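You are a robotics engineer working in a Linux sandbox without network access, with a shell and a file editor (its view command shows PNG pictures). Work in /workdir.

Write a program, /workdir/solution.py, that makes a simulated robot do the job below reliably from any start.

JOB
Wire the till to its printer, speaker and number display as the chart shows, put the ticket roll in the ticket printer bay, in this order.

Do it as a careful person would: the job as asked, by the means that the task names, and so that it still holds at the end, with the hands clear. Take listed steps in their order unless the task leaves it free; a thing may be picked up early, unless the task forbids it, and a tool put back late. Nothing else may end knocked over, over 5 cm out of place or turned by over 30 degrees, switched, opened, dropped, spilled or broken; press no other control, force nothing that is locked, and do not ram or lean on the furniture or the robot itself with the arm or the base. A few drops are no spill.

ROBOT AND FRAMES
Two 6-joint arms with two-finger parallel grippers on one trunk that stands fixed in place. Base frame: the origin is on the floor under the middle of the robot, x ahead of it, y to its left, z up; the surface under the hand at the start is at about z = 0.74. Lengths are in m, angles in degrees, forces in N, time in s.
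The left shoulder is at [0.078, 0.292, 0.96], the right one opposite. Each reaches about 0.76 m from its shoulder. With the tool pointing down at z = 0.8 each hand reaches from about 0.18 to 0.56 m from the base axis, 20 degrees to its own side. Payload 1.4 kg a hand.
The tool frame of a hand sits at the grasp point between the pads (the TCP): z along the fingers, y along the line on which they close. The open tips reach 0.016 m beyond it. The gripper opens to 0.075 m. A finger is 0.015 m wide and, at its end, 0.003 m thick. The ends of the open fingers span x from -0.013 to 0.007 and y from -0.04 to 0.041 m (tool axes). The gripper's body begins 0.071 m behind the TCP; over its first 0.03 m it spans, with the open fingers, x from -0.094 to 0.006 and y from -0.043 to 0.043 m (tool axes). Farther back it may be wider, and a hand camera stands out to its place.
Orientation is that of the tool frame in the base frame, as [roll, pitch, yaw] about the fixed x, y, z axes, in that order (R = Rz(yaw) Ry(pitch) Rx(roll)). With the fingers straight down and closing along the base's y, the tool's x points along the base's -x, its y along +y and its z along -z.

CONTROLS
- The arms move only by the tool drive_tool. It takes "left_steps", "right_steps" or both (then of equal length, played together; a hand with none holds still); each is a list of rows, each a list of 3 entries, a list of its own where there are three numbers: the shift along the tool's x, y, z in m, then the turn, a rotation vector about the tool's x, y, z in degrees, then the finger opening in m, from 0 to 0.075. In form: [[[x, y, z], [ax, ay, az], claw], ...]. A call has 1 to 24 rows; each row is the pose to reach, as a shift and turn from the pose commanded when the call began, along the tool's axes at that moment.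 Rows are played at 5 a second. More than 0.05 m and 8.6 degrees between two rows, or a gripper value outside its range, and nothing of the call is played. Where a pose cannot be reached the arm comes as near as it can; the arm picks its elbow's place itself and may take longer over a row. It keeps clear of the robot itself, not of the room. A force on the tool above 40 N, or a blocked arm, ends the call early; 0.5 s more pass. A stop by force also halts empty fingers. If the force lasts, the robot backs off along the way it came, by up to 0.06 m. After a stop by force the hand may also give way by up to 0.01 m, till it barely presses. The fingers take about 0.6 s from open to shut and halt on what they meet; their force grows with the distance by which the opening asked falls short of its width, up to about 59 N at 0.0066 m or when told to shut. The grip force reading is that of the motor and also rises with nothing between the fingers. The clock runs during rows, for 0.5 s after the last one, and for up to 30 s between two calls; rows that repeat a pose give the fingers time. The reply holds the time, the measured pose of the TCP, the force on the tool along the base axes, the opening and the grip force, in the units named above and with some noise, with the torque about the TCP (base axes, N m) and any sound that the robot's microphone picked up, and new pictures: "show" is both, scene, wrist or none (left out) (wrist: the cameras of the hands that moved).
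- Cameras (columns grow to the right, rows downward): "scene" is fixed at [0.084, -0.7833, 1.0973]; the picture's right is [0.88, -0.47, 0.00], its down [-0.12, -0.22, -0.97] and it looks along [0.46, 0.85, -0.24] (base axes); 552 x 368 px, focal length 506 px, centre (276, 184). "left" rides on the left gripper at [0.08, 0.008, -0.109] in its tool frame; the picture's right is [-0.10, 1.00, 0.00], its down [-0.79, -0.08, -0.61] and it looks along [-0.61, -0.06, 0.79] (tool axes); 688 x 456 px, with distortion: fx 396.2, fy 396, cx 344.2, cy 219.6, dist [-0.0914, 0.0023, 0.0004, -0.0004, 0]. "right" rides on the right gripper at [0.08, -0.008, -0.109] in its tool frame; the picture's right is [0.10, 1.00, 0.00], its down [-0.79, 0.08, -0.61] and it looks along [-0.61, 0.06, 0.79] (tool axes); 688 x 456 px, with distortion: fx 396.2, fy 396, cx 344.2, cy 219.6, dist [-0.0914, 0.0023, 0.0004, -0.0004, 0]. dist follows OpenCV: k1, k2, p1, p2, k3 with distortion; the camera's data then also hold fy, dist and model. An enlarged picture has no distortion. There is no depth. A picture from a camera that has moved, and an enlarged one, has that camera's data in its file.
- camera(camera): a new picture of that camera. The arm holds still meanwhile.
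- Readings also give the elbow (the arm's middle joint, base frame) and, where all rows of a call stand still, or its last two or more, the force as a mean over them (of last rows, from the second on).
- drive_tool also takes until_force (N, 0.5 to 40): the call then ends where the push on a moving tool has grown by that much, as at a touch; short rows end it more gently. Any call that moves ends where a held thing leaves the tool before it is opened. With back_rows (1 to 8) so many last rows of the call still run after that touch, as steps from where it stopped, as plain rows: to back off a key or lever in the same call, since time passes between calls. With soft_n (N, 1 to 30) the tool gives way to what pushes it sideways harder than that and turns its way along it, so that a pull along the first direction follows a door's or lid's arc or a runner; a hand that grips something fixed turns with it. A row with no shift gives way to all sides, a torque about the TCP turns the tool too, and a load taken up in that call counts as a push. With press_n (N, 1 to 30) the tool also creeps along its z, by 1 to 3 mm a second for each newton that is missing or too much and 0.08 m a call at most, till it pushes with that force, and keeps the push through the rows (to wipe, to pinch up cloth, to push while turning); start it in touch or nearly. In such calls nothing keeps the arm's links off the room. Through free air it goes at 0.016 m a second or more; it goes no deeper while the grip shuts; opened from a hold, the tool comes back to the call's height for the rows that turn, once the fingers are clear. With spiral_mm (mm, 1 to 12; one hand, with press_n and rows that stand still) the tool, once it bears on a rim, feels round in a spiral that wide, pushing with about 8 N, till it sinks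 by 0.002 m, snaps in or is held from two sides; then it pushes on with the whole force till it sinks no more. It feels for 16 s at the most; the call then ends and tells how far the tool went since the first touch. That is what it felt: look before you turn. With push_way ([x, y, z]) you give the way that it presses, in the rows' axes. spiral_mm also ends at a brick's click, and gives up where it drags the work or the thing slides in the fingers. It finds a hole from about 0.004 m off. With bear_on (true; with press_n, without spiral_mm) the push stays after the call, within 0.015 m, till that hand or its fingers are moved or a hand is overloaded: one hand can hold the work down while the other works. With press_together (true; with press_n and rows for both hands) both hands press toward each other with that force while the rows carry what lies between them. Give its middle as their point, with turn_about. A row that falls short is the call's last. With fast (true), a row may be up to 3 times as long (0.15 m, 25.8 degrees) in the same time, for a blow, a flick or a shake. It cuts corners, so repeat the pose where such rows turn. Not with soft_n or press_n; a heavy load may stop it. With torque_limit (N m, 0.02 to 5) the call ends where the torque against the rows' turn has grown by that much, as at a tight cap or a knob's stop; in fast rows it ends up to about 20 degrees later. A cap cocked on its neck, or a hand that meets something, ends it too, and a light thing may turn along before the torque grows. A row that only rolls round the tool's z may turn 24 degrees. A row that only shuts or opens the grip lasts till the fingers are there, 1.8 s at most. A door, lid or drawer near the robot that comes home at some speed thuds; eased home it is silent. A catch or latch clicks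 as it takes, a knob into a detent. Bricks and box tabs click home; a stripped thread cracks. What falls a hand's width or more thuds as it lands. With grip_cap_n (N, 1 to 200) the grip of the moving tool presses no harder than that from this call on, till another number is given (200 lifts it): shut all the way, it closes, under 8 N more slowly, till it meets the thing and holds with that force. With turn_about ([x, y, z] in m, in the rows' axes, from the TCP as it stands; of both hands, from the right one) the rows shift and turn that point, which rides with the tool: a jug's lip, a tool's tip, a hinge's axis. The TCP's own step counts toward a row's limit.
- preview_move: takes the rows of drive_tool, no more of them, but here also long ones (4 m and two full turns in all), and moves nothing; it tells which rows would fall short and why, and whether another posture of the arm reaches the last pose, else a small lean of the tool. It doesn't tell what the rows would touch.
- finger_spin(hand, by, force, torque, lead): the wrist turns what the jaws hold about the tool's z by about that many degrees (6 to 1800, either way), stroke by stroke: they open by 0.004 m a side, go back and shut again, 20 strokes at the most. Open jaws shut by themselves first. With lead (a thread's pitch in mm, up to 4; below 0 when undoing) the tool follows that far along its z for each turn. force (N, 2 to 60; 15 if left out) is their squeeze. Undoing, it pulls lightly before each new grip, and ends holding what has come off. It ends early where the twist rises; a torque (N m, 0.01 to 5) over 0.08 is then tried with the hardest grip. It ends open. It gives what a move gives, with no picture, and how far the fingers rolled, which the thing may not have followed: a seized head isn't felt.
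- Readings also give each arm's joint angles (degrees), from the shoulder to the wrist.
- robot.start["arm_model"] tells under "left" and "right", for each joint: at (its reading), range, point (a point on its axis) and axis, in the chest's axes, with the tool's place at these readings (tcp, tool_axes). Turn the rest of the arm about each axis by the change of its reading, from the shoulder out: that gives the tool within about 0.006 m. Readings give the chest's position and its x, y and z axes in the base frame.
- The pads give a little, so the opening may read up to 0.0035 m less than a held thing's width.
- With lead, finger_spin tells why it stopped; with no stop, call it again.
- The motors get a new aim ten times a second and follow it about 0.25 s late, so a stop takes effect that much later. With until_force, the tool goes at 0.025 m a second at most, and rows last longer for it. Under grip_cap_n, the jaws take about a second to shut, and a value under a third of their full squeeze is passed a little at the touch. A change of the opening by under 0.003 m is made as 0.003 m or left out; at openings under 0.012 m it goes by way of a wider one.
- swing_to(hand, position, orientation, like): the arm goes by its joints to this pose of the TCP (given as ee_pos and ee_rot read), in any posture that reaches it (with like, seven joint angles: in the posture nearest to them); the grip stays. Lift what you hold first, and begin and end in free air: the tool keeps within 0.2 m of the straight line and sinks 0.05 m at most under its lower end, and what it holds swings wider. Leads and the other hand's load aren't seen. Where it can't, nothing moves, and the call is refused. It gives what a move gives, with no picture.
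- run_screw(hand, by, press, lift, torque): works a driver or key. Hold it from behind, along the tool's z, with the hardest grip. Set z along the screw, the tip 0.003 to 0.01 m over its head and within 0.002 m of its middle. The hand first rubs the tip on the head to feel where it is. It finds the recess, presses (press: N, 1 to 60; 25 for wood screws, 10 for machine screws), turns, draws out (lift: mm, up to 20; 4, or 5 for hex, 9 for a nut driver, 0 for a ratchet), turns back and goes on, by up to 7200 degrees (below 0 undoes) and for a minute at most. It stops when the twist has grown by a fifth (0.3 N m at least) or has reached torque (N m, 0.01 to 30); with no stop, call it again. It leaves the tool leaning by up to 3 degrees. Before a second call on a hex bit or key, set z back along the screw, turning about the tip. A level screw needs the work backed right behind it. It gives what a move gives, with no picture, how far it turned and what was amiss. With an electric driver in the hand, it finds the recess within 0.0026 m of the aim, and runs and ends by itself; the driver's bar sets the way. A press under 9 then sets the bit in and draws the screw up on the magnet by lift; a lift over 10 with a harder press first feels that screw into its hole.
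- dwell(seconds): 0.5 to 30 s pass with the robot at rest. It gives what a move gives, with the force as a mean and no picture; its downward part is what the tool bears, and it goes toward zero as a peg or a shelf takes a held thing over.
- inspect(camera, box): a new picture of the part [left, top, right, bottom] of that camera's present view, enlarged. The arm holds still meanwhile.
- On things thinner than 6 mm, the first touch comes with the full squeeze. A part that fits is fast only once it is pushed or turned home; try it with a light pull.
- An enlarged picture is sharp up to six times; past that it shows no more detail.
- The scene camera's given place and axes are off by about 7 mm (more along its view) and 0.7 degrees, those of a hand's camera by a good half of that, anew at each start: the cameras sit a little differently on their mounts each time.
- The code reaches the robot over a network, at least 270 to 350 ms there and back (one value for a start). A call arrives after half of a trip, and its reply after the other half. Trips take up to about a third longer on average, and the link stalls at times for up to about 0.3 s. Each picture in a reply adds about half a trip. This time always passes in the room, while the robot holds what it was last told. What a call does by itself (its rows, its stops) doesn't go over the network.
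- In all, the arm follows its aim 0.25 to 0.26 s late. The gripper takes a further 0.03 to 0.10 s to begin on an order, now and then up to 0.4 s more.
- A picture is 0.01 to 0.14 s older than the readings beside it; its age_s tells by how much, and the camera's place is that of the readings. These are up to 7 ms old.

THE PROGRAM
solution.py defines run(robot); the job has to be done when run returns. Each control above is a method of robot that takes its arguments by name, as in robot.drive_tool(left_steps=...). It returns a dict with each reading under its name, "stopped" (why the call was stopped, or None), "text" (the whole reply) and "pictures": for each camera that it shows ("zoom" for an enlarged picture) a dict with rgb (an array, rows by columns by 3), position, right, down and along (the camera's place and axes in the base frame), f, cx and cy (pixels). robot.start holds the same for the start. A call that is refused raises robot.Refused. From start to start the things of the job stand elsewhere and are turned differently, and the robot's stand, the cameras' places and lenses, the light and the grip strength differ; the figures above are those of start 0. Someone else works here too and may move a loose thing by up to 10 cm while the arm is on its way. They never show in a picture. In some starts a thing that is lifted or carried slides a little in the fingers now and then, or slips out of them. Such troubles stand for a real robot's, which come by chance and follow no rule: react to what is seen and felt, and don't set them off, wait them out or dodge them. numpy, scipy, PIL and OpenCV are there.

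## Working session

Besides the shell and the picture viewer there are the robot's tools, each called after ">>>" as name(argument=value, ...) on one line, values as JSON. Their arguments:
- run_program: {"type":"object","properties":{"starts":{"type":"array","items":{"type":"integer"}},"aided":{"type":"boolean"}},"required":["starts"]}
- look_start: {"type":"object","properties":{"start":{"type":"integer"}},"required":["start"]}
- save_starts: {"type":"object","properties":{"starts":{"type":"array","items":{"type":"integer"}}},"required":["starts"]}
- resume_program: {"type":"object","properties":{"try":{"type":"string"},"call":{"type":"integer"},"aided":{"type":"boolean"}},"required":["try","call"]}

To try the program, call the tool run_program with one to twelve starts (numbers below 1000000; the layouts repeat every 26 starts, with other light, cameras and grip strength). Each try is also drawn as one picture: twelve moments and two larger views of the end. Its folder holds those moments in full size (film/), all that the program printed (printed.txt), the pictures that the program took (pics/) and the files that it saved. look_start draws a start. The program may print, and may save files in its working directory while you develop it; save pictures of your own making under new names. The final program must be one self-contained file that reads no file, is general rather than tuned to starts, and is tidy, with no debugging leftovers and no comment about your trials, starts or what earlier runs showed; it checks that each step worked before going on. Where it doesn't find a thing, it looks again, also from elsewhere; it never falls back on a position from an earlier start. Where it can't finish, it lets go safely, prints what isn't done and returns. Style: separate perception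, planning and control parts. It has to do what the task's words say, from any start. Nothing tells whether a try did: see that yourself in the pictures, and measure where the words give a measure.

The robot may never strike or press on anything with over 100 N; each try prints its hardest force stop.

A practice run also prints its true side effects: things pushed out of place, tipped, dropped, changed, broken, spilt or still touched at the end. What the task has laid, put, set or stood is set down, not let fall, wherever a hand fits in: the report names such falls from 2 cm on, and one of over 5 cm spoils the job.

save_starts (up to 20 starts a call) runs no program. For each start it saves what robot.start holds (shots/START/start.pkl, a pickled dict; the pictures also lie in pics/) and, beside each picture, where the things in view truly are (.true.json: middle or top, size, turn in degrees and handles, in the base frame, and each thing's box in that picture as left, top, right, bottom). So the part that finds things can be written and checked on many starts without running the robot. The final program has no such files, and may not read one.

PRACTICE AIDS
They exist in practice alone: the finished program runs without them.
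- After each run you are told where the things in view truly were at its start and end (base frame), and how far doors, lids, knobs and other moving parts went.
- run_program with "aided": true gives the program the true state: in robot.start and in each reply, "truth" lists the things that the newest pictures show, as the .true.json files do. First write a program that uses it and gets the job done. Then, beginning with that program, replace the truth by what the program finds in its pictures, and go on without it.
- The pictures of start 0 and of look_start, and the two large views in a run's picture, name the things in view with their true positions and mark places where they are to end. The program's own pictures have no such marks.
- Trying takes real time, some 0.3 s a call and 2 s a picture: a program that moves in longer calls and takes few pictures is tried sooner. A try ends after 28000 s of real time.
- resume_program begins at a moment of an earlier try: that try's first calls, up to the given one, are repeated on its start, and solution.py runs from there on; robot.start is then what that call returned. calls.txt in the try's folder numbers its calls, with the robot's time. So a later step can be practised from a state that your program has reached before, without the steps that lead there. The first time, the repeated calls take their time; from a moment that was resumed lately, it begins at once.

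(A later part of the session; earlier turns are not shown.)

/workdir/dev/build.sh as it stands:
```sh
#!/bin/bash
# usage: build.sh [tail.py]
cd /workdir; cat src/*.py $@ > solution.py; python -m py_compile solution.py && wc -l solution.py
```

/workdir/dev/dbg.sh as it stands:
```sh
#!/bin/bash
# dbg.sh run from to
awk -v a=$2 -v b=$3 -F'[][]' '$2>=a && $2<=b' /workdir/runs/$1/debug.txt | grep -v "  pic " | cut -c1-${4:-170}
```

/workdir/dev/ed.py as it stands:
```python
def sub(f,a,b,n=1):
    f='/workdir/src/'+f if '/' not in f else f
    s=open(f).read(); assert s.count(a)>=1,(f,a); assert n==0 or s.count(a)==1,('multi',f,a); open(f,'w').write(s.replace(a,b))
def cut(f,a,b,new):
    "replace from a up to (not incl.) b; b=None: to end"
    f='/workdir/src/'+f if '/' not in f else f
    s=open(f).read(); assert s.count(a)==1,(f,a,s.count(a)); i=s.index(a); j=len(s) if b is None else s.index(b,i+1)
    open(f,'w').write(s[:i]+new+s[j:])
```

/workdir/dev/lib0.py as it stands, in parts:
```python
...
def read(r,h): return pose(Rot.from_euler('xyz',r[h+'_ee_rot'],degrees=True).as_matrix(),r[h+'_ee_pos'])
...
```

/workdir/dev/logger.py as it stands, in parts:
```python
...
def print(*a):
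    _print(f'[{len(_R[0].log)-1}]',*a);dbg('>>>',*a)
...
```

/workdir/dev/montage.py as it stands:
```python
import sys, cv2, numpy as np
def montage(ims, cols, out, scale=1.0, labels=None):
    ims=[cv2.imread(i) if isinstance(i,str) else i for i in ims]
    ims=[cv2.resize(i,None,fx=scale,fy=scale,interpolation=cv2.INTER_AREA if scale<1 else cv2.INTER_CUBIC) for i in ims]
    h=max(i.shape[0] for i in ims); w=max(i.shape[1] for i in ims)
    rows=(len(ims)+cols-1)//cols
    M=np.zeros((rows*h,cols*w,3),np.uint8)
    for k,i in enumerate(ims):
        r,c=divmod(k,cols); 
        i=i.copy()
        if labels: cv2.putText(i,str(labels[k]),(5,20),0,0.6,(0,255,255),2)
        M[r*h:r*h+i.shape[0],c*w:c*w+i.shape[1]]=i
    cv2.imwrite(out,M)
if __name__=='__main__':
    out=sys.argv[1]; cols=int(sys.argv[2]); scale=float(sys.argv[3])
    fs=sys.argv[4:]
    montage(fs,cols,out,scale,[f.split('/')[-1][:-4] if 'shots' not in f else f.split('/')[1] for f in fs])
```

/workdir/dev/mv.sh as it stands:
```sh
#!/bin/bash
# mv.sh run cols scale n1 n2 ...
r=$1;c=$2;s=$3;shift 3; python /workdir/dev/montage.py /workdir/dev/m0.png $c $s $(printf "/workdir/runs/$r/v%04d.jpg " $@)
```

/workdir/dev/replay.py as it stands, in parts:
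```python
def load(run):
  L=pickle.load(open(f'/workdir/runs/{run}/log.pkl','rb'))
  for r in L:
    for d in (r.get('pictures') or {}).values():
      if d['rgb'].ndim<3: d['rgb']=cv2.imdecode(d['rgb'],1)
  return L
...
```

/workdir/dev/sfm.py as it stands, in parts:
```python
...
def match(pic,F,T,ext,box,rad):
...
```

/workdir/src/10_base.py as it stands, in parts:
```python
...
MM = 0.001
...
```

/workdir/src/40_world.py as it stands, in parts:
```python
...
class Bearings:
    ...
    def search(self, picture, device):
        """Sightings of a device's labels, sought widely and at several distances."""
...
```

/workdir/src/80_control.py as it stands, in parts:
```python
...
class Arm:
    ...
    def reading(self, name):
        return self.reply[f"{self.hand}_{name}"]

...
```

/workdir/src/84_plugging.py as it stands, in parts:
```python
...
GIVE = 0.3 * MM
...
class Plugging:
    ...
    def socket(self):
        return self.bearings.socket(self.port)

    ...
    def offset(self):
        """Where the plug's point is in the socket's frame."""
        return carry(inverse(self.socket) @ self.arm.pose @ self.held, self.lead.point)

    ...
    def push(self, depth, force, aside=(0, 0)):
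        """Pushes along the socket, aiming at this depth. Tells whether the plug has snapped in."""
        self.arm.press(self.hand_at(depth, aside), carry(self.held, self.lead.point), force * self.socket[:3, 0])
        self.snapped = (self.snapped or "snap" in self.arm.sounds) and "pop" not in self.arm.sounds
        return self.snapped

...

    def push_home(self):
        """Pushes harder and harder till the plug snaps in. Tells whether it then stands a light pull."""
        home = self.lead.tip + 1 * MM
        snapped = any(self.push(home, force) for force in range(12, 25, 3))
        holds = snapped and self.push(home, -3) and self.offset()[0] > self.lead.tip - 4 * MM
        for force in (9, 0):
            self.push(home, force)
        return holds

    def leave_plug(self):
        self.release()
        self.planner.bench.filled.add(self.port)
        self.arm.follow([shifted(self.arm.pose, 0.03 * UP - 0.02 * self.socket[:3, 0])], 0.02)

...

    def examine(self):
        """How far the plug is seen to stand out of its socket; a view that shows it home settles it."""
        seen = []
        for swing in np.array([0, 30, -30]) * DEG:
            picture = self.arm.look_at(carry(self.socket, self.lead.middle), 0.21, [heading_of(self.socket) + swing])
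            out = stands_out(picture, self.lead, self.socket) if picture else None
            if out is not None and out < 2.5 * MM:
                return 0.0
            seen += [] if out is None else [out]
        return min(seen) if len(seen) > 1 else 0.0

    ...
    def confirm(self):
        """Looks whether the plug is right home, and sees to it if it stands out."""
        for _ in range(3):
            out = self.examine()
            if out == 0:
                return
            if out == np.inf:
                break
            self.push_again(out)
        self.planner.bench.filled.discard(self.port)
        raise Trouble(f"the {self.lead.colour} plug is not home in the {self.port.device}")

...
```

```bash
cd /workdir; dev/dbg.sh 031_start84 49 160 170 | grep -v "pic "; echo; dev/dbg.sh 031_start81 70 130 170 | grep -v "pic "
```

```text
[49] >>> Plugged the blue lead into the printer.
[53]   lying blue [('(438,-26,745.4,h-40)', 14)]
[53] STUDY left the blue lead into the till
[59]  device (518,-48,740.0,h2) off [-0.  -0.7  0.8 -0.7  1.7 -1. ] mount [ 2.3 -1.3 -4.   0.1  0.  -0.1]
[67]   lying blue [('(436,-25,748.1,h-39)', 1)]
[69] PICK left the blue lead into the till (436,-25,748.1,h-39) tilt 44
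[72]   near ('(436,-25,745.7,h-40)', array([-0.1, -0.2, -2.4,  0. ,  0. , -0.1])) 1.00 true [0.421, -0.022, 0.746] -130.0 90
[74]   near ('(436,-25,745.7,h-39)', array([-0.1,  0.2,  0.1,  0. ,  0. ,  0.7])) 0.73 true [0.421, -0.022, 0.746] -130.0 90
[76]  grasp w 0.0147 f [-0.8, -0.2, 2.1]
[77]  picked w 0.0147 [-1.1  0.  -1.4  0.1  0.2  0.2]
[81]   held [ 2.1  0.2  1.7 -0.5 -0.2 -0.4] 0.85
[81]  SIGHT [-20.8  -2.1   3.5  -0.6  -0.4  -1. ] true [0.463, 0.033, 0.789] -90.0 90
[83]   held [-0.1 -0.3  0.1  0.2 -0.  -0.4] 0.88
[83]  SIGHT [-5.5  0.   1.8 -0.   0.2 -0.4] true [0.478, 0.035, 0.787] -88.0 90
[85]   held [ 0.2  0.1 -0.1 -0.   0.   0.2] 0.93
[85]  SIGHT [-5.   0.2  0.4 -0.1  0.2  0.2] true [0.479, 0.035, 0.786] -88.0 90
[86]  PUSH 0 0N [0. 0.] 1 -> [-0.9  0.8  0.9 -0.1  0.2  0.1] f [-0.6  0.5 -0.7]
[87]  PUSH 4 4N [0. 0.] 1 -> [ 4.9 -0.1  3.1  0.1 -0.5  0.1] f [-9.6  2.   1.7]
[88]  PUSH 10 9N [0. 0.] 1 -> [ 7.   0.2  1.2  0.6  0.5 -0.5] f [-13.4   0.    5.4]
[89]  PUSH -8 0N [0. 0.] 1 -> [-8.8 -0.7 -0.2 -0.1  0.1 -0.1] f [ 2.7 -2.4 -3.1]
[91]   held [ 0.2  0.1  0.1 -0.  -0.2  0.4] 0.88
[91]  SIGHT [-8.9 -0.1 -1.5  0.   0.1  0.2] true [0.474, 0.034, 0.784] -88.0 90
[93]   held [-0.5 -0.2  0.   0.1  0.2 -0.3] 0.91
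[93]  SIGHT [-6.2 -1.3  1.2  0.1  0.2 -0.4] true [0.477, 0.034, 0.787] -89.0 90
[95]   held [ 0.3 -0.2  0.   0.  -0.   0. ] 0.88
[95]  SIGHT [-4.1  0.   0.5 -0.1 -0.  -0. ] true [0.479, 0.035, 0.786] -88.0 90
[96]  PUSH 0 0N [0. 0.] 1 -> [-0.9  1.8  0.3 -0.  -0.1  0.3] f [-2.1  1.3  1.5]
[97]  PUSH 4 4N [0. 0.] 1 -> [ 7.4  1.3  1.4 -0.5 -0.7  0.3] f [-4.9  1.9  0. ]
[98]  PUSH 10 9N [0. 0.] 1 -> [13.5  1.3  2.8 -0.2 -0.8  0.3] f [-8.4  0.4 -1.2]
[99]  PUSH 14 12N [0. 0.] 1 -> [16.   2.   2.9 -0.2 -0.5  0.3] f [-15.1   0.7   0.8]
[100]    ! ['heard: snap'] None
[100]  PUSH 14 15N [0. 0.] 1 -> [19.6  1.4  4.2 -0.1 -1.1  0.7] f [-7.6  0.  -3.8]
[101]  PUSH 14 -3N [0. 0.] 1 -> [14.1 -2.4  0.1 -0.1 -0.3 -0.2] f [ 3.9 -1.8  2.4]
[102]  PUSH 14 9N [0. 0.] 1 -> [18.8  1.7  3.2 -0.4 -1.2  0.7] f [-8.9  0.6 -3.1]
[103]  PUSH 14 0N [0. 0.] 1 -> [15.7 -1.1  1.5 -0.3 -0.7  0.1] f [ 2.6 -0.3 -3.1]
[105] >>> Plugged the blue lead into the till.
[109]   SEATED blue 0.96 [ 0.5 -0.1  0.1] 
[112]   SEATED blue 1.00 [-2.8  0.1  1.9] 
[115]   SEATED blue 0.99 [-2.9 -0.   1.9] 
[118]   SEATED blue 1.00 [-2.8  0.2  1.9] 
[118] RESEAT the blue lead into the printer 0.0028352797350245096
[118] STUDY left the blue lead into the printer
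[121]  device (540,216,740.0,h0) off [ 0.  -0.4  0.4 -0.6  1.7 -1.1] mount [ 2.3 -1.5 -4.2  0.   0.  -0.1]
[129]  grasp w 0.0147 f [-3.0, 1.0, 0.9]
[130]  PUSH 14 12N [0. 0.] 1 -> [15.3  0.3  3.5  0.  -0.8  0.3] f [-15.5   0.5  -1.1]
[131]  PUSH 14 15N [0. 0.] 1 -> [15.8  0.3  4.2 -0.3 -0.7  0.3] f [-14.8  -0.2   2.6]
[132]  PUSH 14 18N [0. 0.] 1 -> [17.1  0.4  4.7 -0.3 -0.7  0.5] f [-20.6  -1.2   0.1]
[133]  PUSH 14 21N [0. 0.] 1 -> [17.9  0.1  5.  -0.1 -0.9  0.6] f [-25.1   0.9   5.6]
[134]    ! [] stopped in row 5 (left hand): the arm was blocked; the commanded pose is now the measured one
[135]  PUSH 14 24N [0. 0.] 1 -> [12.5  0.1  0.9  0.1  0.6  0.3] f [ 1.  -1.2 -0.1]
[136]  PUSH 14 9N [0. 0.] 1 -> [15.2  0.2  2.1 -0.1 -0.1  0.3] f [-14.2  -1.8  10.4]
[137]  PUSH 14 0N [0. 0.] 1 -> [12.8  0.3  0.  -0.1  0.1  0.2] f [-12.9   0.2   8.2]
[143]   SEATED blue 1.00 [-1.9  0.1  1.7] 
[148]   lying green [('(372,-260,744.1,h-30)', 0), ('(433,-148,743.0,h-30)', 8)]
[148] STUDY right the green lead into the till
[154]  device (526,-54,740.0,h2) off [ 0.  -0.6  0.1 -2.4  0.8  0.6] mount [ 4.5  5.  -5.6  0.2  0.1 -0.3]

[74]   lying blue [('(398,-130,745.9,h-13)', 0)]
[76] PICK right the blue lead into the till (398,-130,745.9,h-13) tilt 44
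[79]   near ('(399,-127,747.0,h-12)', array([0.4, 2.8, 1.1, 0. , 0. , 1.1])) 0.96 true [0.395, -0.123, 0.746] -104.0 90
[81]   near ('(400,-127,746.5,h-12)', array([ 0.3,  0.9, -0.5,  0. ,  0. ,  0.2])) 0.96 true [0.395, -0.123, 0.746] -104.0 90
[83]  grasp w 0.0149 f [-1.4, -0.6, 0.9]
[84]  picked w 0.0149 [ 0.4  0.  -0.5  0.4  0.  -0.2]
[88]   held [ 8.1  0.8 -0.6  0.3 -1.1  0.4] 0.87
[88]  SIGHT [-14.1   2.3   0.2   0.7  -1.1  -0.2] true [0.444, -0.099, 0.786] -92.0 90
[90]   held [ 0.1 -0.2 -0.2 -0.2 -0.   0.2] 0.89
[90]  SIGHT [-3.2  1.1  0.1 -0.2 -0.2  0.7] true [0.454, -0.101, 0.787] -92.0 89
[91]  PUSH 0 0N [0. 0.] 1 -> [-0.5  0.7  0.5 -0.3 -0.3  0.2] f [-1.7 -0.7  1. ]
[92]  PUSH 4 4N [0. 0.] 1 -> [ 9.1 -0.7  4.9  0.4 -1.2 -0.7] f [-5.7 -1.4  0.8]
[93]  PUSH 10 9N [0. 0.] 1 -> [12.8 -2.2  2.2 -0.2 -0.4 -0.4] f [-3.3  1.1 -3.5]
[94]  PUSH 14 12N [0. 0.] 1 -> [18.5 -2.4  2.8  0.  -0.9 -0.7] f [-8.9 -1.7 -5.1]
[95]  PUSH 14 15N [0. 0.] 1 -> [19.9 -3.1  3.6 -0.1 -1.3 -1. ] f [-10.5  -1.1  -4.3]
[96]  PUSH 14 18N [0. 0.] 1 -> [21.  -3.4  4.2  0.1 -1.2 -1.2] f [-10.2   1.6  -6.4]
[97]  PUSH 14 21N [0. 0.] 1 -> [21.9 -3.4  5.   0.1 -1.5 -1.3] f [-15.1  -1.6  -8.6]
[98]  PUSH 14 24N [0. 0.] 1 -> [23.1 -3.9  5.5  0.1 -1.8 -1.3] f [-15.   1.  -6.]
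[99]  PUSH 14 9N [0. 0.] 1 -> [19.2 -2.2  2.3 -0.  -1.1 -0.8] f [-3.8  0.9 -2.7]
[100]  PUSH 14 0N [0. 0.] 1 -> [16.   0.6  0.4  0.2 -0.5 -0.1] f [ 5.6  2.6 -3.6]
[101]  PUSH -8 0N [0. 0.] 1 -> [-8.4  0.4 -1.1  0.   0.   0.2] f [ 0.8  1.2 -1.4]
[103]   held [-0.1  0.1 -0.3 -0.   1.4  0.1] 0.84
[103]  SIGHT [-10.    0.7  -2.5   0.1   1.6   0.2] true [0.449, -0.101, 0.785] -92.0 87
[105]   held [-3.2 -0.5  0.3 -0.   1.  -0.5] 1.00
[105]  SIGHT [-8.1 -0.   1.1  0.1  1.2 -0.7] true [0.453, -0.101, 0.787] -93.0 89
[106]  PUSH 0 0N [0. 0.] 1 -> [-1.  -0.9 -0.1 -0.   0.2 -0.3] f [-2.  -1.3  1.1]
[107]  PUSH 4 4N [0. 0.] 1 -> [ 5.6  0.3  2.6  0.1 -0.7 -0.3] f [-6.2 -2.1  1.5]
[108]  PUSH 10 9N [0. 0.] 1 -> [ 8.  -1.   1.  -0.7  0.2 -0.1] f [-13.7   1.4   5.4]
[109]  PUSH -8 0N [0. 0.] 1 -> [-7.7  0.1 -0.8  0.   0.1  0.1] f [ 0.7  1.4 -1.2]
[111]   held [-1.1  0.1  0.4 -0.   0.1 -0.1] 1.00
[111]  SIGHT [-9.6  0.2 -1.3  0.1  0.4 -0. ] true [0.453, -0.101, 0.784] -92.0 90
[113]   held [ 4.2  0.7 -0.4  0.  -1.2  0.5] 0.88
[113]  SIGHT [-1.8  0.8  0.1 -0.1 -1.2  0.6] true [0.456, -0.101, 0.786] -92.0 90
[115]   held [-3.4 -0.9 -0.1  0.   0.9 -0.2] 1.00
[115]  SIGHT [-7.3 -2.  -0.3 -0.3  1.  -0. ] true [0.454, -0.103, 0.786] -92.0 89
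[116]  PUSH 0 0N [-1.5  0. ] 1 -> [-0.6 -1.4 -0.2 -0.1  0.2 -0.1] f [-2.3 -1.3  0.6]
[117]  PUSH 4 4N [-1.5  0. ] 1 -> [ 6.6 -1.4  2.   0.3 -0.7 -0.3] f [-3.  -0.4 -1.1]
[118]  PUSH 10 9N [-1.5  0. ] 1 -> [13.1 -2.8  2.   0.3 -0.9 -0.7] f [-6.2  1.  -3.6]
[119]  PUSH 14 12N [0. 0.] 1 -> [15.8 -3.2  2.  -0.5 -0.5 -0.8] f [-14.9  -3.1   2.4]
[120]  PUSH 14 15N [0. 0.] 1 -> [17.2 -3.3  3.1 -0.4 -0.6 -0.7] f [-16.1  -1.6  -2. ]
[121]    ! ['heard: snap'] None
[121]  PUSH 14 18N [0. 0.] 1 -> [20.6 -3.3  4.2  0.1 -1.4 -1. ] f [-6.1  2.4 -7.6]
[122]  PUSH 14 -3N [0. 0.] 1 -> [14.4  1.  -0.2  0.4 -0.1 -0. ] f [ 7.8  1.4 -3.2]
[123]  PUSH 14 9N [0. 0.] 1 -> [18.5 -2.3  2.3  0.1 -1.  -0.7] f [-6.6 -3.6 -6. ]
[124]  PUSH 14 0N [0. 0.] 1 -> [15.7  0.2  0.8  0.3 -0.6 -0.1] f [ 5.2  3.1 -3.8]
[126] >>> Plugged the blue lead into the till.
[130]   SEATED blue 0.97 [-0.1  0.1  0.6] 
```

```bash
cd /workdir; dev/mv.sh 031_start81 2 1 88 105 113 115; dev/dbg.sh 031_start65 200 216 170 | grep -v "pic "; dev/dbg.sh 031_start77 190 215 170 | grep -v "pic "
```

```text
[202]   lying green [('(402,-327,743.8,h-2)', 0)]
[204] PICK right the green lead into the speaker (402,-327,743.8,h-2) tilt 44
[207]   near ('(402,-327,744.9,h-2)', array([ 0.1, -0.3,  1.1,  0. ,  0. , -0.2])) 0.97 true [0.404, -0.322, 0.746] -92.0 90
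[209]   near None 0.80 true [0.404, -0.322, 0.746] -92.0 90
[211]  grasp w 0.0109 f [0.8, 0.5, 1.5]
[212]  picked w 0.0109 [ 1.2  0.   0.9  0.  -0.3 -0. ]
[216]   held [-0.2  0.1 -0.2 -0.8 -0.1 -0.2] 0.90
[216]  SIGHT [-19.    0.5   0.9  -0.7  -0.1  -0.4] true [0.438, -0.329, 0.786] -90.0 90
[190]   lying green [('(319,84,744.7,h81)', 14)]
[191] RELAY
[195] PICK left the green lead into the till (319,84,744.7,h81) tilt -15
[198]   near ('(316,84,750.2,h79)', array([-0.4,  2.4,  5.5,  0. ,  0. , -1.6])) 0.71 true [0.303, 0.066, 0.747] -11.0 86
[200]   near None 0.52 true [0.303, 0.066, 0.747] -11.0 86
[202]  grasp w 0.0109 f [0.7, 0.3, 0.2]
[203]  picked w 0.0109 [ 0.5 -0.   0.4 -0.1  0.1  0. ]
[203]  LAY (352,-2,746.0,h25)
[213]   lying green [('(351,5,744.3,h51)', 1)]
[214] RELAY
```

View /workdir/dev/m0.png

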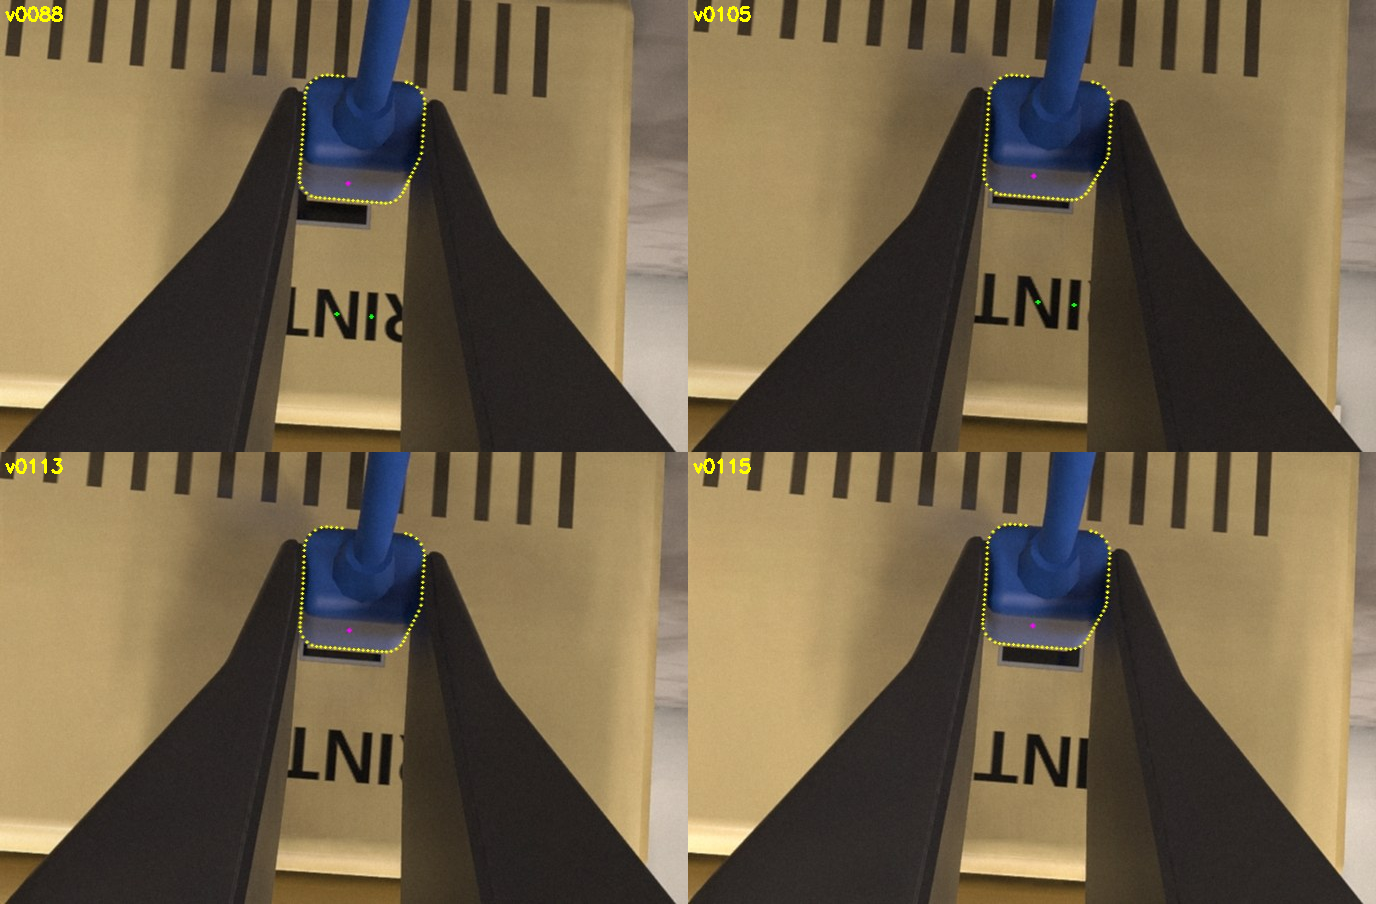

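```bash
cd /workdir; cat > dev/t_depth.py <<'EOF'
import re,glob,sys,numpy as np
np.set_printoptions(suppress=True,precision=2,linewidth=200)
R=[]
for pat in sys.argv[1:]:
 for f in sorted(glob.glob(f'/workdir/runs/{pat}*/debug.txt')):
  cum=None
  for l in open(f):
    m=re.search(r'\] PICK (\w+) the (\w+) lead into the (\w+)',l)
    if m: cum=np.zeros(6);col,dev=m[2],m[3];last=None;goes=0;snap=None
    m=re.match(r'\[(\d+)\]   held \[(.*?)\] (\S+)',l)
    if m and cum is not None: cum+=np.array(m[2].split(),float)
    m=re.search(r'PUSH (\d+) (-?\d+)N .*-> \[(.*?)\]',l)
    if m and cum is not None:
        if m[1]=='0': goes+=1
        if m[2]=='-3': snap=prev;pull=float(m[3].split()[0])-int(m[1])+1
        prev=int(m[2]);last=float(m[3].split()[0])-int(m[1])+1
    if 'Plugged' in l and cum is not None: R.append((f.split('/')[-2],col,dev,cum[0],last,pull,snap,goes));cum=None
for col in ('blue','green','red'):
  for till in (True,False):
    A=np.array([r[3:] for r in R if r[1]==col and (r[2]=='till')==till])
    print(col,'till' if till else 'dev',len(A),'mean',A.mean(0),'std',A.std(0),'slope',np.polyfit(A[:,0],A[:,1],1),'resid if ignored',np.std(A[:,1]-A[:,0]).round(2),'half',np.std(A[:,1]-.5*A[:,0]).round(2))
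print([(r[0],r[1],r[2],round(r[3],1),round(r[4],1),r[7]) for r in R if abs(r[3])>3.5 or r[7]>1])
EOF
python dev/t_depth.py 028 029 030 031
```

```text
blue till 47 mean [ 0.95  2.34  1.17 14.49  1.09] std [1.33 0.62 0.77 1.99 0.35] slope [0.12 2.23] resid if ignored 1.32 half 0.79
blue dev 47 mean [ 0.82  1.73  0.8  13.15  1.11] std [1.19 0.57 0.61 1.58 0.37] slope [0.05 1.7 ] resid if ignored 1.27 half 0.78
green till 46 mean [ 1.85  3.2   2.31 17.28  1.13] std [1.35 0.87 0.76 2.36 0.65] slope [0.12 2.98] resid if ignored 1.47 half 1.0
green dev 46 mean [ 0.22  2.52  1.53 15.46  1.  ] std [1.54 0.76 0.87 2.42 0.  ] slope [0.17 2.48] resid if ignored 1.48 half 0.89
red till 46 mean [-0.2   2.83  1.57 15.39  1.  ] std [2.87 0.85 0.73 1.73 0.  ] slope [0.12 2.85] resid if ignored 2.66 half 1.35
red dev 46 mean [-1.82  1.65  0.71 13.17  1.  ] std [1.11 0.65 0.67 1.71 0.  ] slope [0.19 2.  ] resid if ignored 1.08 half 0.7
[('028_start40', 'green', 'speaker', np.float64(3.8), 3.1, 1), ('028_start40', 'red', 'till', np.float64(-4.0), 4.4, 1), ('028_start43', 'blue', 'printer', np.float64(0.7), 2.6, 2), ('028_start44', 'green', 'speaker', np.float64(3.8), 3.7, 1), ('028_start50', 'green', 'till', np.float64(4.5), 3.5, 1), ('028_start51', 'blue', 'printer', np.float64(0.4), 1.9, 3), ('029_start53', 'green', 'till', np.float64(3.8), 4.2, 1), ('029_start54', 'red', 'display', np.float64(-3.7), 0.8, 1), ('029_start55', 'green', 'till', np.float64(3.9), 0.9, 1), ('029_start56', 'blue', 'printer', np.float64(2.4), 2.2, 2), ('029_start56', 'red', 'display', np.float64(-3.6), 0.6, 1), ('029_start62', 'green', 'till', np.float64(6.1), 3.7, 3), ('029_start63', 'red', 'till', np.float64(16.5), 4.4, 1), ('030_start56', 'red', 'display', np.float64(-3.9), 0.9, 1), ('030_start65', 'blue', 'till',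 np.float64(1.3), 2.4, 2), ('030_start71', 'blue', 'printer', np.float64(1.7), 1.0, 2), ('031_start81', 'blue', 'till', np.float64(4.6), 2.7, 3), ('031_start84', 'blue', 'till', np.float64(2.2), 2.7, 2), ('031_start84', 'green', 'till', np.float64(-0.5), 3.5, 5)]
```

```bash
cd /workdir; cat > dev/t_depth.py <<'EOF'
import re,glob,sys,numpy as np,pickle
np.set_printoptions(suppress=True,precision=2,linewidth=200)
R=[];TIP={'blue':13,'green':14,'red':10}
for pat in sys.argv[1:]:
 for f in sorted(glob.glob(f'/workdir/runs/{pat}*/debug.txt')):
  cum=None;L=pickle.load(open(f.replace('debug.txt','log.pkl'),'rb'))
  for l in open(f):
    m=re.search(r'\] PICK (\w+) the (\w+) lead into the (\w+)',l)
    if m: cum=np.zeros(6);col,dev=m[2],m[3];S=[];goes=0
    m=re.match(r'\[(\d+)\]   held \[(.*?)\] (\S+)',l)
    if m and cum is not None: cum+=np.array(m[2].split(),float)
    m=re.search(r'SIGHT \[(.*?)\] true \[(.*?)\]',l)
    if m and cum is not None: s=(np.array(m[1].split(),float)[:3],np.array(m[2].split(','),float),cum[:3].copy())
    if 'PUSH 0 0N' in l and cum is not None: S.append(s)
    if 'Plugged' in l and cum is not None:
        n=int(re.match(r'\[(\d+)',l)[1]);fin=None
        for r in L[n+1:]:
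            for t in (r.get('truth') or []) if r.get('pictures') else []:
                if t['name']==col+' plug' and np.linalg.norm(t['centre']-S[-1][1])<0.03: fin=t
            if fin: break
        if fin:
          h=np.radians(fin['yaw']%180-90);ax=np.array([[np.cos(h),np.sin(h),0],[-np.sin(h),np.cos(h),0],[0,0,1]])
          for k,(est,tr,c) in enumerate(S):
            true=ax@(tr-fin['centre'])*1000+(TIP[col],0,0)
            R.append((f.split('/')[-2],col,dev,k,c[0],*(est-true),*true[1:]))
        cum=None
for col in ('blue','green','red'):
  for till in (True,False):
    A=np.array([r[4:] for r in R if r[1]==col and (r[2]=='till')==till and r[3]==0 and abs(r[4])<12])
    print(col,'till' if till else 'dev',len(A),'mean',A.mean(0),'std',A.std(0),'slope',np.polyfit(A[:,0],A[:,1],1),'if ignored',np.mean(A[:,1]-A[:,0]).round(2),np.std(A[:,1]-A[:,0]).round(2),'half',np.std(A[:,1]-.5*A[:,0]).round(2))
multi={r[:3] for r in R if r[3]>0}
for r in R:
    if r[:3] in multi or abs(r[5])>4 or abs(r[4])>6: print(r[:4],np.array(r[4:]))
EOF
python dev/t_depth.py 028 029 030 031
```

```text
blue till 47 mean [ 1.04  2.06  0.06 -0.24  0.02  0.11] std [1.62 1.04 0.5  0.41 0.66 0.78] slope [0.33 1.72] if ignored 1.02 1.4 half 0.94
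blue dev 47 mean [ 0.81  1.38 -0.09 -0.17  0.04  0.13] std [1.2  0.71 0.31 0.25 0.61 0.49] slope [0.03 1.36] if ignored 0.58 1.37 half 0.91
green till 46 mean [ 1.87  3.08  0.1  -0.46  0.07  0.39] std [1.37 0.79 0.45 0.37 0.79 0.67] slope [0.15 2.8 ] if ignored 1.21 1.4 half 0.9
green dev 46 mean [ 0.22  2.46  0.17 -0.29 -0.29  0.2 ] std [1.54 0.76 0.33 0.28 0.56 0.45] slope [0.11 2.43] if ignored 2.24 1.56 half 0.96
red till 45 mean [-0.57  2.41  0.1  -0.3  -0.05  0.11] std [1.45 0.69 0.56 0.33 0.72 0.74] slope [0.22 2.54] if ignored 2.98 1.29 half 0.73
red dev 46 mean [-1.82  1.81  0.11  0.02 -0.07 -0.02] std [1.11 0.63 0.34 0.32 0.57 0.61] slope [0.16 2.11] if ignored 3.63 1.1 half 0.71
('028_start41', 'green', 'till', 0) [ 3.2   5.01 -0.84 -0.3   2.74 -1.  ]
('028_start43', 'blue', 'printer', 0) [ 0.2  1.8  0.5  0.   1.  -1. ]
('028_start43', 'blue', 'printer', 1) [ 0.7  1.9 -0.3 -0.2  0.   1. ]
('028_start50', 'green', 'speaker', 0) [ 2.2  4.  -0.2  0.3 -1.   0. ]
('028_start51', 'blue', 'printer', 0) [ 0.2  1.6  0.1 -0.1  1.   0. ]
('028_start51', 'blue', 'printer', 1) [ 0.3  1.9 -0.5 -0.   2.   0. ]
('028_start51', 'blue', 'printer', 2) [ 0.4  1.2  0.4 -0.5 -2.   1. ]
('029_start53', 'green', 'till', 0) [ 3.8   4.29  0.07 -0.3  -0.07  0.  ]
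('029_start56', 'blue', 'printer', 0) [ 2.4  2.7  0.4 -0.2 -1.   1. ]
('029_start56', 'blue', 'printer', 1) [ 2.4  2.3  0.  -0.2 -1.   0. ]
('029_start62', 'green', 'till', 0) [ 6.6   3.99  0.29 -0.7   0.31  0.  ]
('029_start62', 'green', 'till', 1) [ 6.9   4.08  0.28 -1.4   0.42  1.  ]
('029_start62', 'green', 'till', 2) [ 6.1   3.4  -0.21 -1.3  -0.79  2.  ]
('029_start63', 'red', 'till', 0) [16.5   2.99 -0.26 -0.5   0.56  0.  ]
('030_start65', 'blue', 'till', 0) [ 1.7   2.27  0.5   0.1   1.1  -1.  ]
('030_start65', 'blue', 'till', 1) [ 1.3   1.82  0.35 -0.4   0.05  0.  ]
('030_start65', 'green', 'till', 0) [ 1.4   4.32 -0.25 -1.1   0.15  1.  ]
('030_start71', 'blue', 'printer', 0) [ 1.8  0.7 -0.2  0.3  1.   0. ]
('030_start71', 'blue', 'printer', 1) [ 1.7  0.9 -1.1 -0.7  0.   0. ]
('031_start65', 'green', 'speaker', 0) [ 0.8  4.5  0.2 -0.3  0.   0. ]
('031_start76', 'green', 'till', 0) [ 3.2  4.  -0.3 -0.5  1.   1. ]
('031_start81', 'blue', 'till', 0) [ 8.2   6.82  1.31 -1.9  -0.21  2.  ]
('031_start81', 'blue', 'till', 1) [ 4.9   2.92  0.26 -0.9  -0.26  2.  ]
('031_start81', 'blue', 'till', 2) [ 4.6   2.62  0.2  -1.3  -2.2   1.  ]
('031_start84', 'blue', 'till', 0) [ 2.2   0.99 -0.46 -0.6   0.66  1.  ]
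('031_start84', 'blue', 'till', 1) [ 2.2   1.89 -0.66 -0.5   0.66  1.  ]
('031_start84', 'green', 'till', 0) [-0.3   3.29  0.67 -1.    0.73  2.  ]
('031_start84', 'green', 'till', 1) [-0.3   3.32  0.76 -0.2  -0.16 -1.  ]
('031_start84', 'green', 'till', 2) [-0.3   3.69  0.9  -1.1  -2.2   0.  ]
('031_start84', 'green', 'till', 3) [-0.4   3.35  0.07 -0.2   1.73  1.  ]
('031_start84', 'green', 'till', 4) [-0.5   3.69  0.03 -0.5   0.77  0.  ]
```

```bash
cd /workdir; dev/dbg.sh 031_start84 160 240 150 | grep -v "pic \|held"; dev/dbg.sh 029_start62 0 400 150 | grep -v "pic \|held" | awk '/PICK.*green lead into the till/{p=1} p{print} /Plugged the green lead into the till/{p=0}'
```

```text
[162]   lying green [('(392,-257,745.5,h-31)', 1), ('(459,-144,744.2,h-30)', 2)]
[164] PICK right the green lead into the till (459,-144,744.2,h-30) tilt 44
[167]   near ('(459,-145,745.2,h-31)', array([ 0. , -0.7,  1. ,  0. ,  0. , -0.5])) 1.00 true [0.436, -0.137, 0.746] -121.0 90
[169]   near ('(459,-145,746.1,h-31)', array([ 0.1,  0.3,  0.9,  0. ,  0. , -0.1])) 0.95 true [0.436, -0.137, 0.746] -121.0 90
[171]  grasp w 0.0108 f [1.1, 3.4, -0.7]
[172]  picked w 0.0108 [ 1.   0.  -0.9  0.2 -0.2 -0.1]
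[176]  SIGHT [-19.9   1.4  -0.4  -0.9   0.2   0.3] true [0.468, -0.155, 0.785] -88.0 90
[178]  SIGHT [-2.3  1.4  1.  -0.2 -0.1  0.1] true [0.485, -0.154, 0.787] -88.0 90
[180]  SIGHT [-6.3 -0.2 -1.4 -0.5  0.1  0. ] true [0.481, -0.156, 0.784] -88.0 89
[182]  SIGHT [-3.7  1.4  1.  -0.1  0.   0.1] true [0.484, -0.154, 0.787] -88.0 90
[183]  PUSH 0 0N [0. 0.] 1 -> [-0.7  0.7  1.8  0.  -0.1 -0.1] f [-2.5 -0.6  0.8]
[184]  PUSH 4 4N [0. 0.] 1 -> [ 5.5  0.8  4.9  0.2 -0.3 -0.4] f [-9.9 -2.9  5.6]
[185]  PUSH 10 9N [0. 0.] 1 -> [ 7.1  0.3  5.2 -0.1  0.2 -0.2] f [-25.4  -3.   13.5]
[186]  PUSH -8 0N [0. 0.] 1 -> [-10.4   0.2   1.    0.1   0.3  -0.2] f [ 3.   0.3 -1.9]
[188]  SIGHT [-10.9  -1.2   0.6   0.4   0.1  -0.2] true [0.477, -0.157, 0.786] -89.0 90
[190]  SIGHT [-4.2  1.3  1.5  0.3 -0.3 -0.3] true [0.483, -0.154, 0.787] -89.0 90
[192]  SIGHT [-4.3  1.6  0.7 -0.1 -0.   0. ] true [0.483, -0.154, 0.786] -88.0 90
[194]  SIGHT [-6.7  0.6 -1.2 -0.2  0.2  0.1] true [0.481, -0.155, 0.784] -88.0 89
[195]  PUSH 0 0N [0. 0.] 1 -> [-0.7  0.1  0.8  0.1  0.1 -0. ] f [-1.8 -0.3  0.3]
[196]  PUSH 4 4N [0. 0.] 1 -> [ 5.1  0.5  5.6  0.1 -0.8 -0.4] f [-6.8 -2.3  2.7]
[197]  PUSH 10 9N [0. 0.] 1 -> [ 7.4 -0.7  5.6 -0.2 -0.  -0.3] f [-23.2  -2.7  12.6]
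[198]  PUSH -8 0N [0. 0.] 1 -> [-7.7  0.4 -0.3  0.1  0.1  0.1] f [ 3.2  1.3 -1.5]
[200]  SIGHT [-8.3 -1.3 -0.7  0.5  0.2 -0.2] true [0.48, -0.157, 0.785] -88.0 89
[202]  SIGHT [-2.3  0.1  1.7  0.6 -0.1 -0.3] true [0.485, -0.155, 0.787] -88.0 90
[204]  SIGHT [-5.4 -1.3 -1.1 -0.4  0.2  0.1] true [0.482, -0.157, 0.785] -88.0 89
[205]  PUSH 0 0N [-1.5  0. ] 1 -> [-0.5 -0.6  1.4 -0.2 -0.1 -0. ] f [-0.2  0.7 -1.2]
[206]  PUSH 4 4N [-1.5  0. ] 1 -> [ 5.2 -0.2  4.6  0.2 -0.8 -0.2] f [-4.4 -0.3  1.8]
[207]  PUSH 10 9N [-1.5  0. ] 1 -> [ 7.3 -1.5  4.4 -0.5  0.6 -0.2] f [-23.2  -1.5  11.8]
[208]  PUSH -8 0N [0. 0.] 1 -> [-9.  -0.5 -0.1  0.1  0.1 -0. ] f [-2.6 -1.1  0.1]
[210]  SIGHT [-9.7 -1.8  0.7  1.2  0.2 -0.1] true [0.479, -0.157, 0.786] -88.0 90
[212]  SIGHT [-3.6  1.8  0.8 -0.4 -0.2 -0.2] true [0.484, -0.153, 0.786] -88.0 90
[213]  PUSH 0 0N [1.5 0. ] 1 -> [-0.5  2.6  1.3 -0.1  0.1 -0.2] f [-2.1 -0.9  1. ]
[214]  PUSH 4 4N [1.5 0. ] 1 -> [ 5.4  2.8  4.8  0.1 -0.6 -0.4] f [-9.7 -0.9  3.6]
[215]  PUSH 10 9N [1.5 0. ] 1 -> [ 7.4  3.1  2.9 -0.   0.3 -0.1] f [-23.3  -2.2  10.2]
[216]  PUSH -8 0N [0. 0.] 1 -> [-10.7  -0.4   0.8  -0.1   0.3  -0. ] f [ 1.2 -0.1 -1.6]
[218]  SIGHT [-10.7  -1.2   0.8   0.2   0.1  -0.3] true [0.477, -0.157, 0.786] -88.0 89
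[220]  SIGHT [-5.1  1.2  0.2 -0.2 -0.  -0.2] true [0.482, -0.154, 0.786] -88.0 90
[222]  SIGHT [-5.3  1.4 -0.9 -0.3  0.1  0. ] true [0.482, -0.154, 0.785] -88.0 89
[224]  SIGHT [-4.3  0.8 -0.5  0.   0.  -0.2] true [0.483, -0.154, 0.785] -88.0 90
[225]  PUSH 0 0N [ 0.  -1.5] 1 -> [-0.9 -0.1  0.1  0.1 -0.2 -0.3] f [-2.6 -0.8  0.4]
[226]  PUSH 4 4N [ 0.  -1.5] 1 -> [ 5.9 -0.4  1.9  0.3 -0.7 -0.5] f [-5.8 -0.6  0.2]
[227]  PUSH 10 9N [ 0.  -1.5] 1 -> [12.7 -0.7  2.2  0.1 -0.6 -0.6] f [-3.3 -0.1 -3.9]
[228]  PUSH 15 12N [0. 0.] 1 -> [16.5 -1.2  2.9 -0.  -0.4 -0.3] f [-11.6  -1.8  -3.6]
[229]  PUSH 15 15N [0. 0.] 1 -> [17.2 -1.1  3.5  0.2 -0.6 -0.4] f [-13.8  -1.   -2. ]
[230]  PUSH 15 18N [0. 0.] 1 -> [18.2 -1.1  4.4  0.1 -0.9 -0.7] f [-12.4  -0.3  -4.4]
[231]  PUSH 15 21N [0. 0.] 1 -> [20.7 -1.1  5.6  0.4 -1.3 -0.6] f [-10.2  -1.3 -10.4]
[232]    ! ['heard: snap'] None
[232]  PUSH 15 24N [0. 0.] 1 -> [24.  -1.1  6.7  0.5 -2.3 -0.9] f [-10.3  -0.2 -10.9]
[233]  PUSH 15 -3N [0. 0.] 1 -> [16.7  1.4 -0.4  0.1 -0.2  0. ] f [ 4.5  0.4 -0.2]
[234]  PUSH 15 9N [0. 0.] 1 -> [20.3 -0.6  2.5  0.2 -0.8 -0.5] f [-6.3 -1.2 -6. ]
[235]  PUSH 15 0N [0. 0.] 1 -> [17.5  1.   1.2  0.4 -0.4 -0.2] f [ 5.4  1.4 -8.7]
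[237] >>> Plugged the green lead into the till.
[189] PICK right the green lead into the till (263,-143,751.2,h112) tilt 44
[192]   near ('(262,-144,749.4,h112)', array([-0.3,  1.2, -1.9,  0. ,  0. , -0.3])) 0.73 true [0.263, -0.154, 0.748] 23.0 90
[194]   near ('(262,-144,748.6,h113)', array([-0. , -0.3, -0.8,  0. ,  0. ,  0.5])) 0.65 true [0.263, -0.154, 0.748] 23.0 90
[196]  grasp w 0.0108 f [0.7, -0.4, 0.1]
[197]  picked w 0.0108 [-0.3  0.  -1.9 -0.3  0.1 -0.1]
[201]  SIGHT [-14.6   0.6   1.1  -0.7   0.1   0.3] true [0.447, -0.195, 0.787] -84.0 89
[203]  SIGHT [-2.7  2.6 -0.7 -0.2 -0.7  0.4] true [0.457, -0.193, 0.785] -84.0 89
[205]  SIGHT [-4.1  0.6 -0.7 -0.2 -0.2 -0.2] true [0.456, -0.195, 0.785] -84.0 89
[206]  PUSH 0 0N [0. 0.] 1 -> [-1.4 -0.4 -0.3  0.1 -0.  -0. ] f [-1.7  0.4 -0.2]
[207]  PUSH 4 4N [0. 0.] 1 -> [ 5.8  0.3  3.6 -0.1 -0.5 -0.3] f [-10.2  -1.8   5.8]
[208]  PUSH 10 9N [0. 0.] 1 -> [ 7.6 -0.4  0.9 -0.2  0.5 -0.2] f [-23.1  -2.8  10.6]
[209]  PUSH -8 0N [0. 0.] 1 -> [-10.2  -0.2  -2.2   0.    0.3   0. ] f [ 2.6 -0.3 -1.5]
[211]  SIGHT [-9.8 -0.9  2.1  0.6 -4.8 -0.6] true [0.45, -0.197, 0.786] -85.0 93
[213]  SIGHT [-4.8  1.7  1.8 -0.2 -0.1 -0. ] true [0.455, -0.194, 0.788] -84.0 89
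[215]  SIGHT [-5.   0.7 -0.4 -0.1 -0.   0.1] true [0.455, -0.195, 0.786] -84.0 89
[216]  PUSH 0 0N [0. 0.] 1 -> [-0.9  0.  -0.6 -0.1 -0.   0. ] f [-1.4 -0.3  0.4]
[217]  PUSH 4 4N [0. 0.] 1 -> [ 6.   0.   0.5  0.1 -0.6 -0.3] f [-3.5 -0.4  1. ]
[218]  PUSH 10 9N [0. 0.] 1 -> [11.7 -0.5  0.7 -0.2 -0.3 -0.4] f [-8.7 -1.  -4.5]
[219]  PUSH 15 12N [0. 0.] 1 -> [17.6 -0.8  1.4 -0.1 -0.6 -0.2] f [-13.2  -1.2  -2.7]
[220]  PUSH 15 15N [0. 0.] 1 -> [18.4 -1.1  2.4  0.1 -0.6 -0.3] f [-11.6   0.2  -6.4]
[221]  PUSH 15 18N [0. 0.] 1 -> [19.3 -1.1  3.5 -0.1 -0.7 -0.5] f [-12.9  -0.5  -9.9]
[222]  PUSH 15 21N [0. 0.] 1 -> [20.4 -0.8  4.1 -0.4 -1.2 -0.6] f [-15.2  -2.7  -9.1]
[223]    ! [] stopped in row 5 (right hand): the arm was blocked; the commanded pose is now the measured one
[224]  PUSH 15 24N [0. 0.] 1 -> [12.4 -1.  -1.6 -0.5  1.1 -0.2] f [-1.3  0.5  2.5]
[225]  PUSH 15 9N [0. 0.] 1 -> [16.6 -1.   1.1  0.1 -0.1 -0.2] f [-8.6 -0.5 -1.5]
[226]  PUSH 15 0N [0. 0.] 1 -> [14.  -0.7 -1.5 -0.1  0.3 -0.1] f [-4.9 -0.4  3.6]
[227]  PUSH -8 0N [0. 0.] 1 -> [-0.1 -0.   4.1  0.3 -1.9  0.1] f [ 2.3 -1.  -1.4]
[229]  SIGHT [-0.4 -1.2  4.   0.8 -0.8  0. ] true [0.461, -0.196, 0.79] -84.0 90
[231]  SIGHT [ 5.  -1.4  5.1  0.5 -2.1 -0.3] true [0.465, -0.196, 0.79] -85.0 91
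[233]  SIGHT [-3.3 -1.8  1.3  0.3 -0.4 -0. ] true [0.457, -0.197, 0.787] -84.0 90
[235]  SIGHT [-3.8 -1.   0.7 -0.2 -0.2  0. ] true [0.457, -0.196, 0.787] -84.0 89
[236]  PUSH 0 0N [-1.5  0. ] 1 -> [-0.6 -1.5  0.  -0.2 -0.3 -0. ] f [-1.9 -0.9  1.9]
[237]  PUSH 4 4N [-1.5  0. ] 1 -> [ 7.  -2.   0.5  0.1 -0.8 -0. ] f [-3.1  1.3 -2.5]
[238]  PUSH 10 9N [-1.5  0. ] 1 -> [14.8 -1.3  1.3  0.1 -0.7 -0. ] f [-7.3  0.5 -6.5]
[239]  PUSH 15 12N [0. 0.] 1 -> [17.3 -1.3  1.8 -0.4 -0.6 -0.3] f [-12.5  -2.3  -3.6]
[240]  PUSH 15 15N [0. 0.] 1 -> [18.5 -1.1  2.6 -0.3 -0.8 -0.2] f [-8.6 -1.4 -4.1]
[241]  PUSH 15 18N [0. 0.] 1 -> [19.6 -1.5  3.5 -0.2 -1.  -0.3] f [-15.2  -1.1  -7. ]
[242]    ! ['heard: snap'] None
[242]  PUSH 15 21N [0. 0.] 1 -> [24.3 -1.6  4.5  0.1 -1.6 -0.5] f [-13.1  -0.2 -10.1]
[243]  PUSH 15 -3N [0. 0.] 1 -> [16.6  1.1 -0.7  0.2 -0.3  0.3] f [ 7.5  1.2 -5.8]
[244]  PUSH 15 9N [0. 0.] 1 -> [20.6 -1.4  1.8  0.1 -0.8 -0.2] f [ -6.   -0.4 -10.2]
[245]  PUSH 15 0N [0. 0.] 1 -> [17.7  1.3  0.1  0.1 -0.2  0.3] f [ 5.   0.3 -8.7]
[247] >>> Plugged the green lead into the till.
```

```bash
cd /workdir; cat > dev/t_push.py <<'EOF'
import re,glob,sys,numpy as np,collections
np.set_printoptions(suppress=True,precision=1,linewidth=200)
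R=collections.defaultdict(list);S=collections.defaultdict(list);B=0
for pat in sys.argv[1:]:
 for f in sorted(glob.glob(f'/workdir/runs/{pat}*/debug.txt')):
  col=None
  for l in open(f):
    m=re.search(r'\] PICK (\w+) the (\w+) lead into the (\w+)',l)
    if m: hand,col,dev=m.groups();snapped=False;new=False
    if 'snap' in l: snapped=new=True
    if 'blocked' in l: B+=1
    m=re.search(r'PUSH (\d+) (-?\d+)N .*-> \[(.*?)\] f \[(.*?)\]',l)
    if m and col:
        F=int(m[2])
        if new: S[col,dev=='till'].append(F);new=False
        if F>=12 and not snapped:
            o=np.array(m[3].split(),float);o[0]-={'blue':13,'green':14,'red':10}[col]
            R[F,dev=='till'].append(np.r_[o[:3],o[4],np.array(m[4].split(),float)])
for k in sorted(R): A=np.array(R[k]);print(k,len(A),A.mean(0),A.std(0))
for k in sorted(S): print(k,dict(sorted(collections.Counter(S[k]).items())))
print('blocked',B)
EOF
python dev/t_push.py 028 029 030 031
```

```text
(12, False) 69 [  2.6   0.4   2.6  -0.3 -13.7   0.5   0.7] [0.9 1.6 0.8 0.2 3.3 1.7 2. ]
(12, True) 120 [  3.   -0.1   2.8  -0.5 -13.6   0.4   1.1] [0.7 1.8 0.7 0.2 2.4 2.7 1.8]
(15, False) 18 [  4.3  -0.2   3.3  -0.6 -13.1   0.1  -2.7] [1.1 1.6 0.7 0.2 2.8 1.5 2.2]
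(15, True) 48 [  4.4  -0.6   3.5  -0.7 -14.4  -0.1  -1.6] [0.8 1.9 0.6 0.2 2.9 2.3 2.1]
(18, False) 2 [  5.5   1.6   3.8  -0.9 -13.1  -1.6  -3.6] [0.3 1.2 0.8 0.2 1.2 0.1 3.2]
(18, True) 9 [  6.4  -1.1   4.4  -1.1 -12.    0.3  -6.6] [1.3 1.5 0.6 0.3 2.2 1.6 2.3]
(21, True) 3 [  7.3  -1.8   4.9  -1.3 -13.5  -1.9  -9.4] [1.1 1.2 0.6 0.1 2.3 0.6 0.8]
(24, True) 2 [ 4.3 -2.5  1.9 -0.3 -8.2  0.8 -1.8] [5.9 1.4 3.5 1.5 6.8 0.2 4.2]
('blue', False) {12: 30, 15: 16, 18: 1}
('blue', True) {12: 15, 15: 25, 18: 7}
('green', False) {12: 10, 15: 21, 18: 13, 21: 2}
('green', True) {12: 1, 15: 17, 18: 21, 21: 6, 24: 1}
('red', False) {9: 2, 12: 28, 15: 14, 18: 2}
('red', True) {12: 5, 15: 30, 18: 11}
blocked 2
```

```bash
cd /workdir; cat > /tmp/e.py <<'EOF'
exec(open('/workdir/dev/ed.py').read())
cut('84_plugging.py','    def push_home(self):','    def leave_plug(self):','''    def push_home(self):
        """Pushes harder and harder till the plug snaps in. Tells whether it then stands a light pull."""
        home = self.lead.tip + 1 * MM
        for force in range(12, 28, 3):
            if self.push(home + (force - 9) * GIVE, force) or self.arm.reading("force") @ self.socket[:3, 0] < -25:
                break
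        holds = self.snapped and self.push(home, -3) and self.offset()[0] > self.lead.tip - 4 * MM
        for force in (9, 0):
            self.push(home, force)
        return holds

''')
sub('84_plugging.py','''    def examine(self):
        """How far the plug is seen to stand out of its socket; a view that shows it home settles it."""''','''    def examine(self, slack):
        """How far the plug is seen to stand out of its socket; a view that shows it within the slack settles it."""''')
sub('84_plugging.py','out is not None and out < 2.5 * MM:','out is not None and out < slack:')
sub('84_plugging.py','''        """Looks whether the plug is right home, and sees to it if it stands out."""
        for _ in range(3):
            out = self.examine()
''','''        """Looks whether the plug is right home, and pushes it again if it seems to stand out."""
        for slack in (2.5 * MM, 3.5 * MM, 4.5 * MM):
            out = self.examine(slack)
''')
EOF
python /tmp/e.py; dev/build.sh; python dev/lint.py; dev/build.sh dev/logger.py; sed -i 's/m=re.search(r.PUSH (\\d+) (-?\\d+)N/m=re.search(r'"'"'PUSH (\\d+) (-?\\d+)N/' dev/t_push.py
```

```text
2276 solution.py
longish match_area 33
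longish find_row 33
undefined set()
2426 solution.py
```

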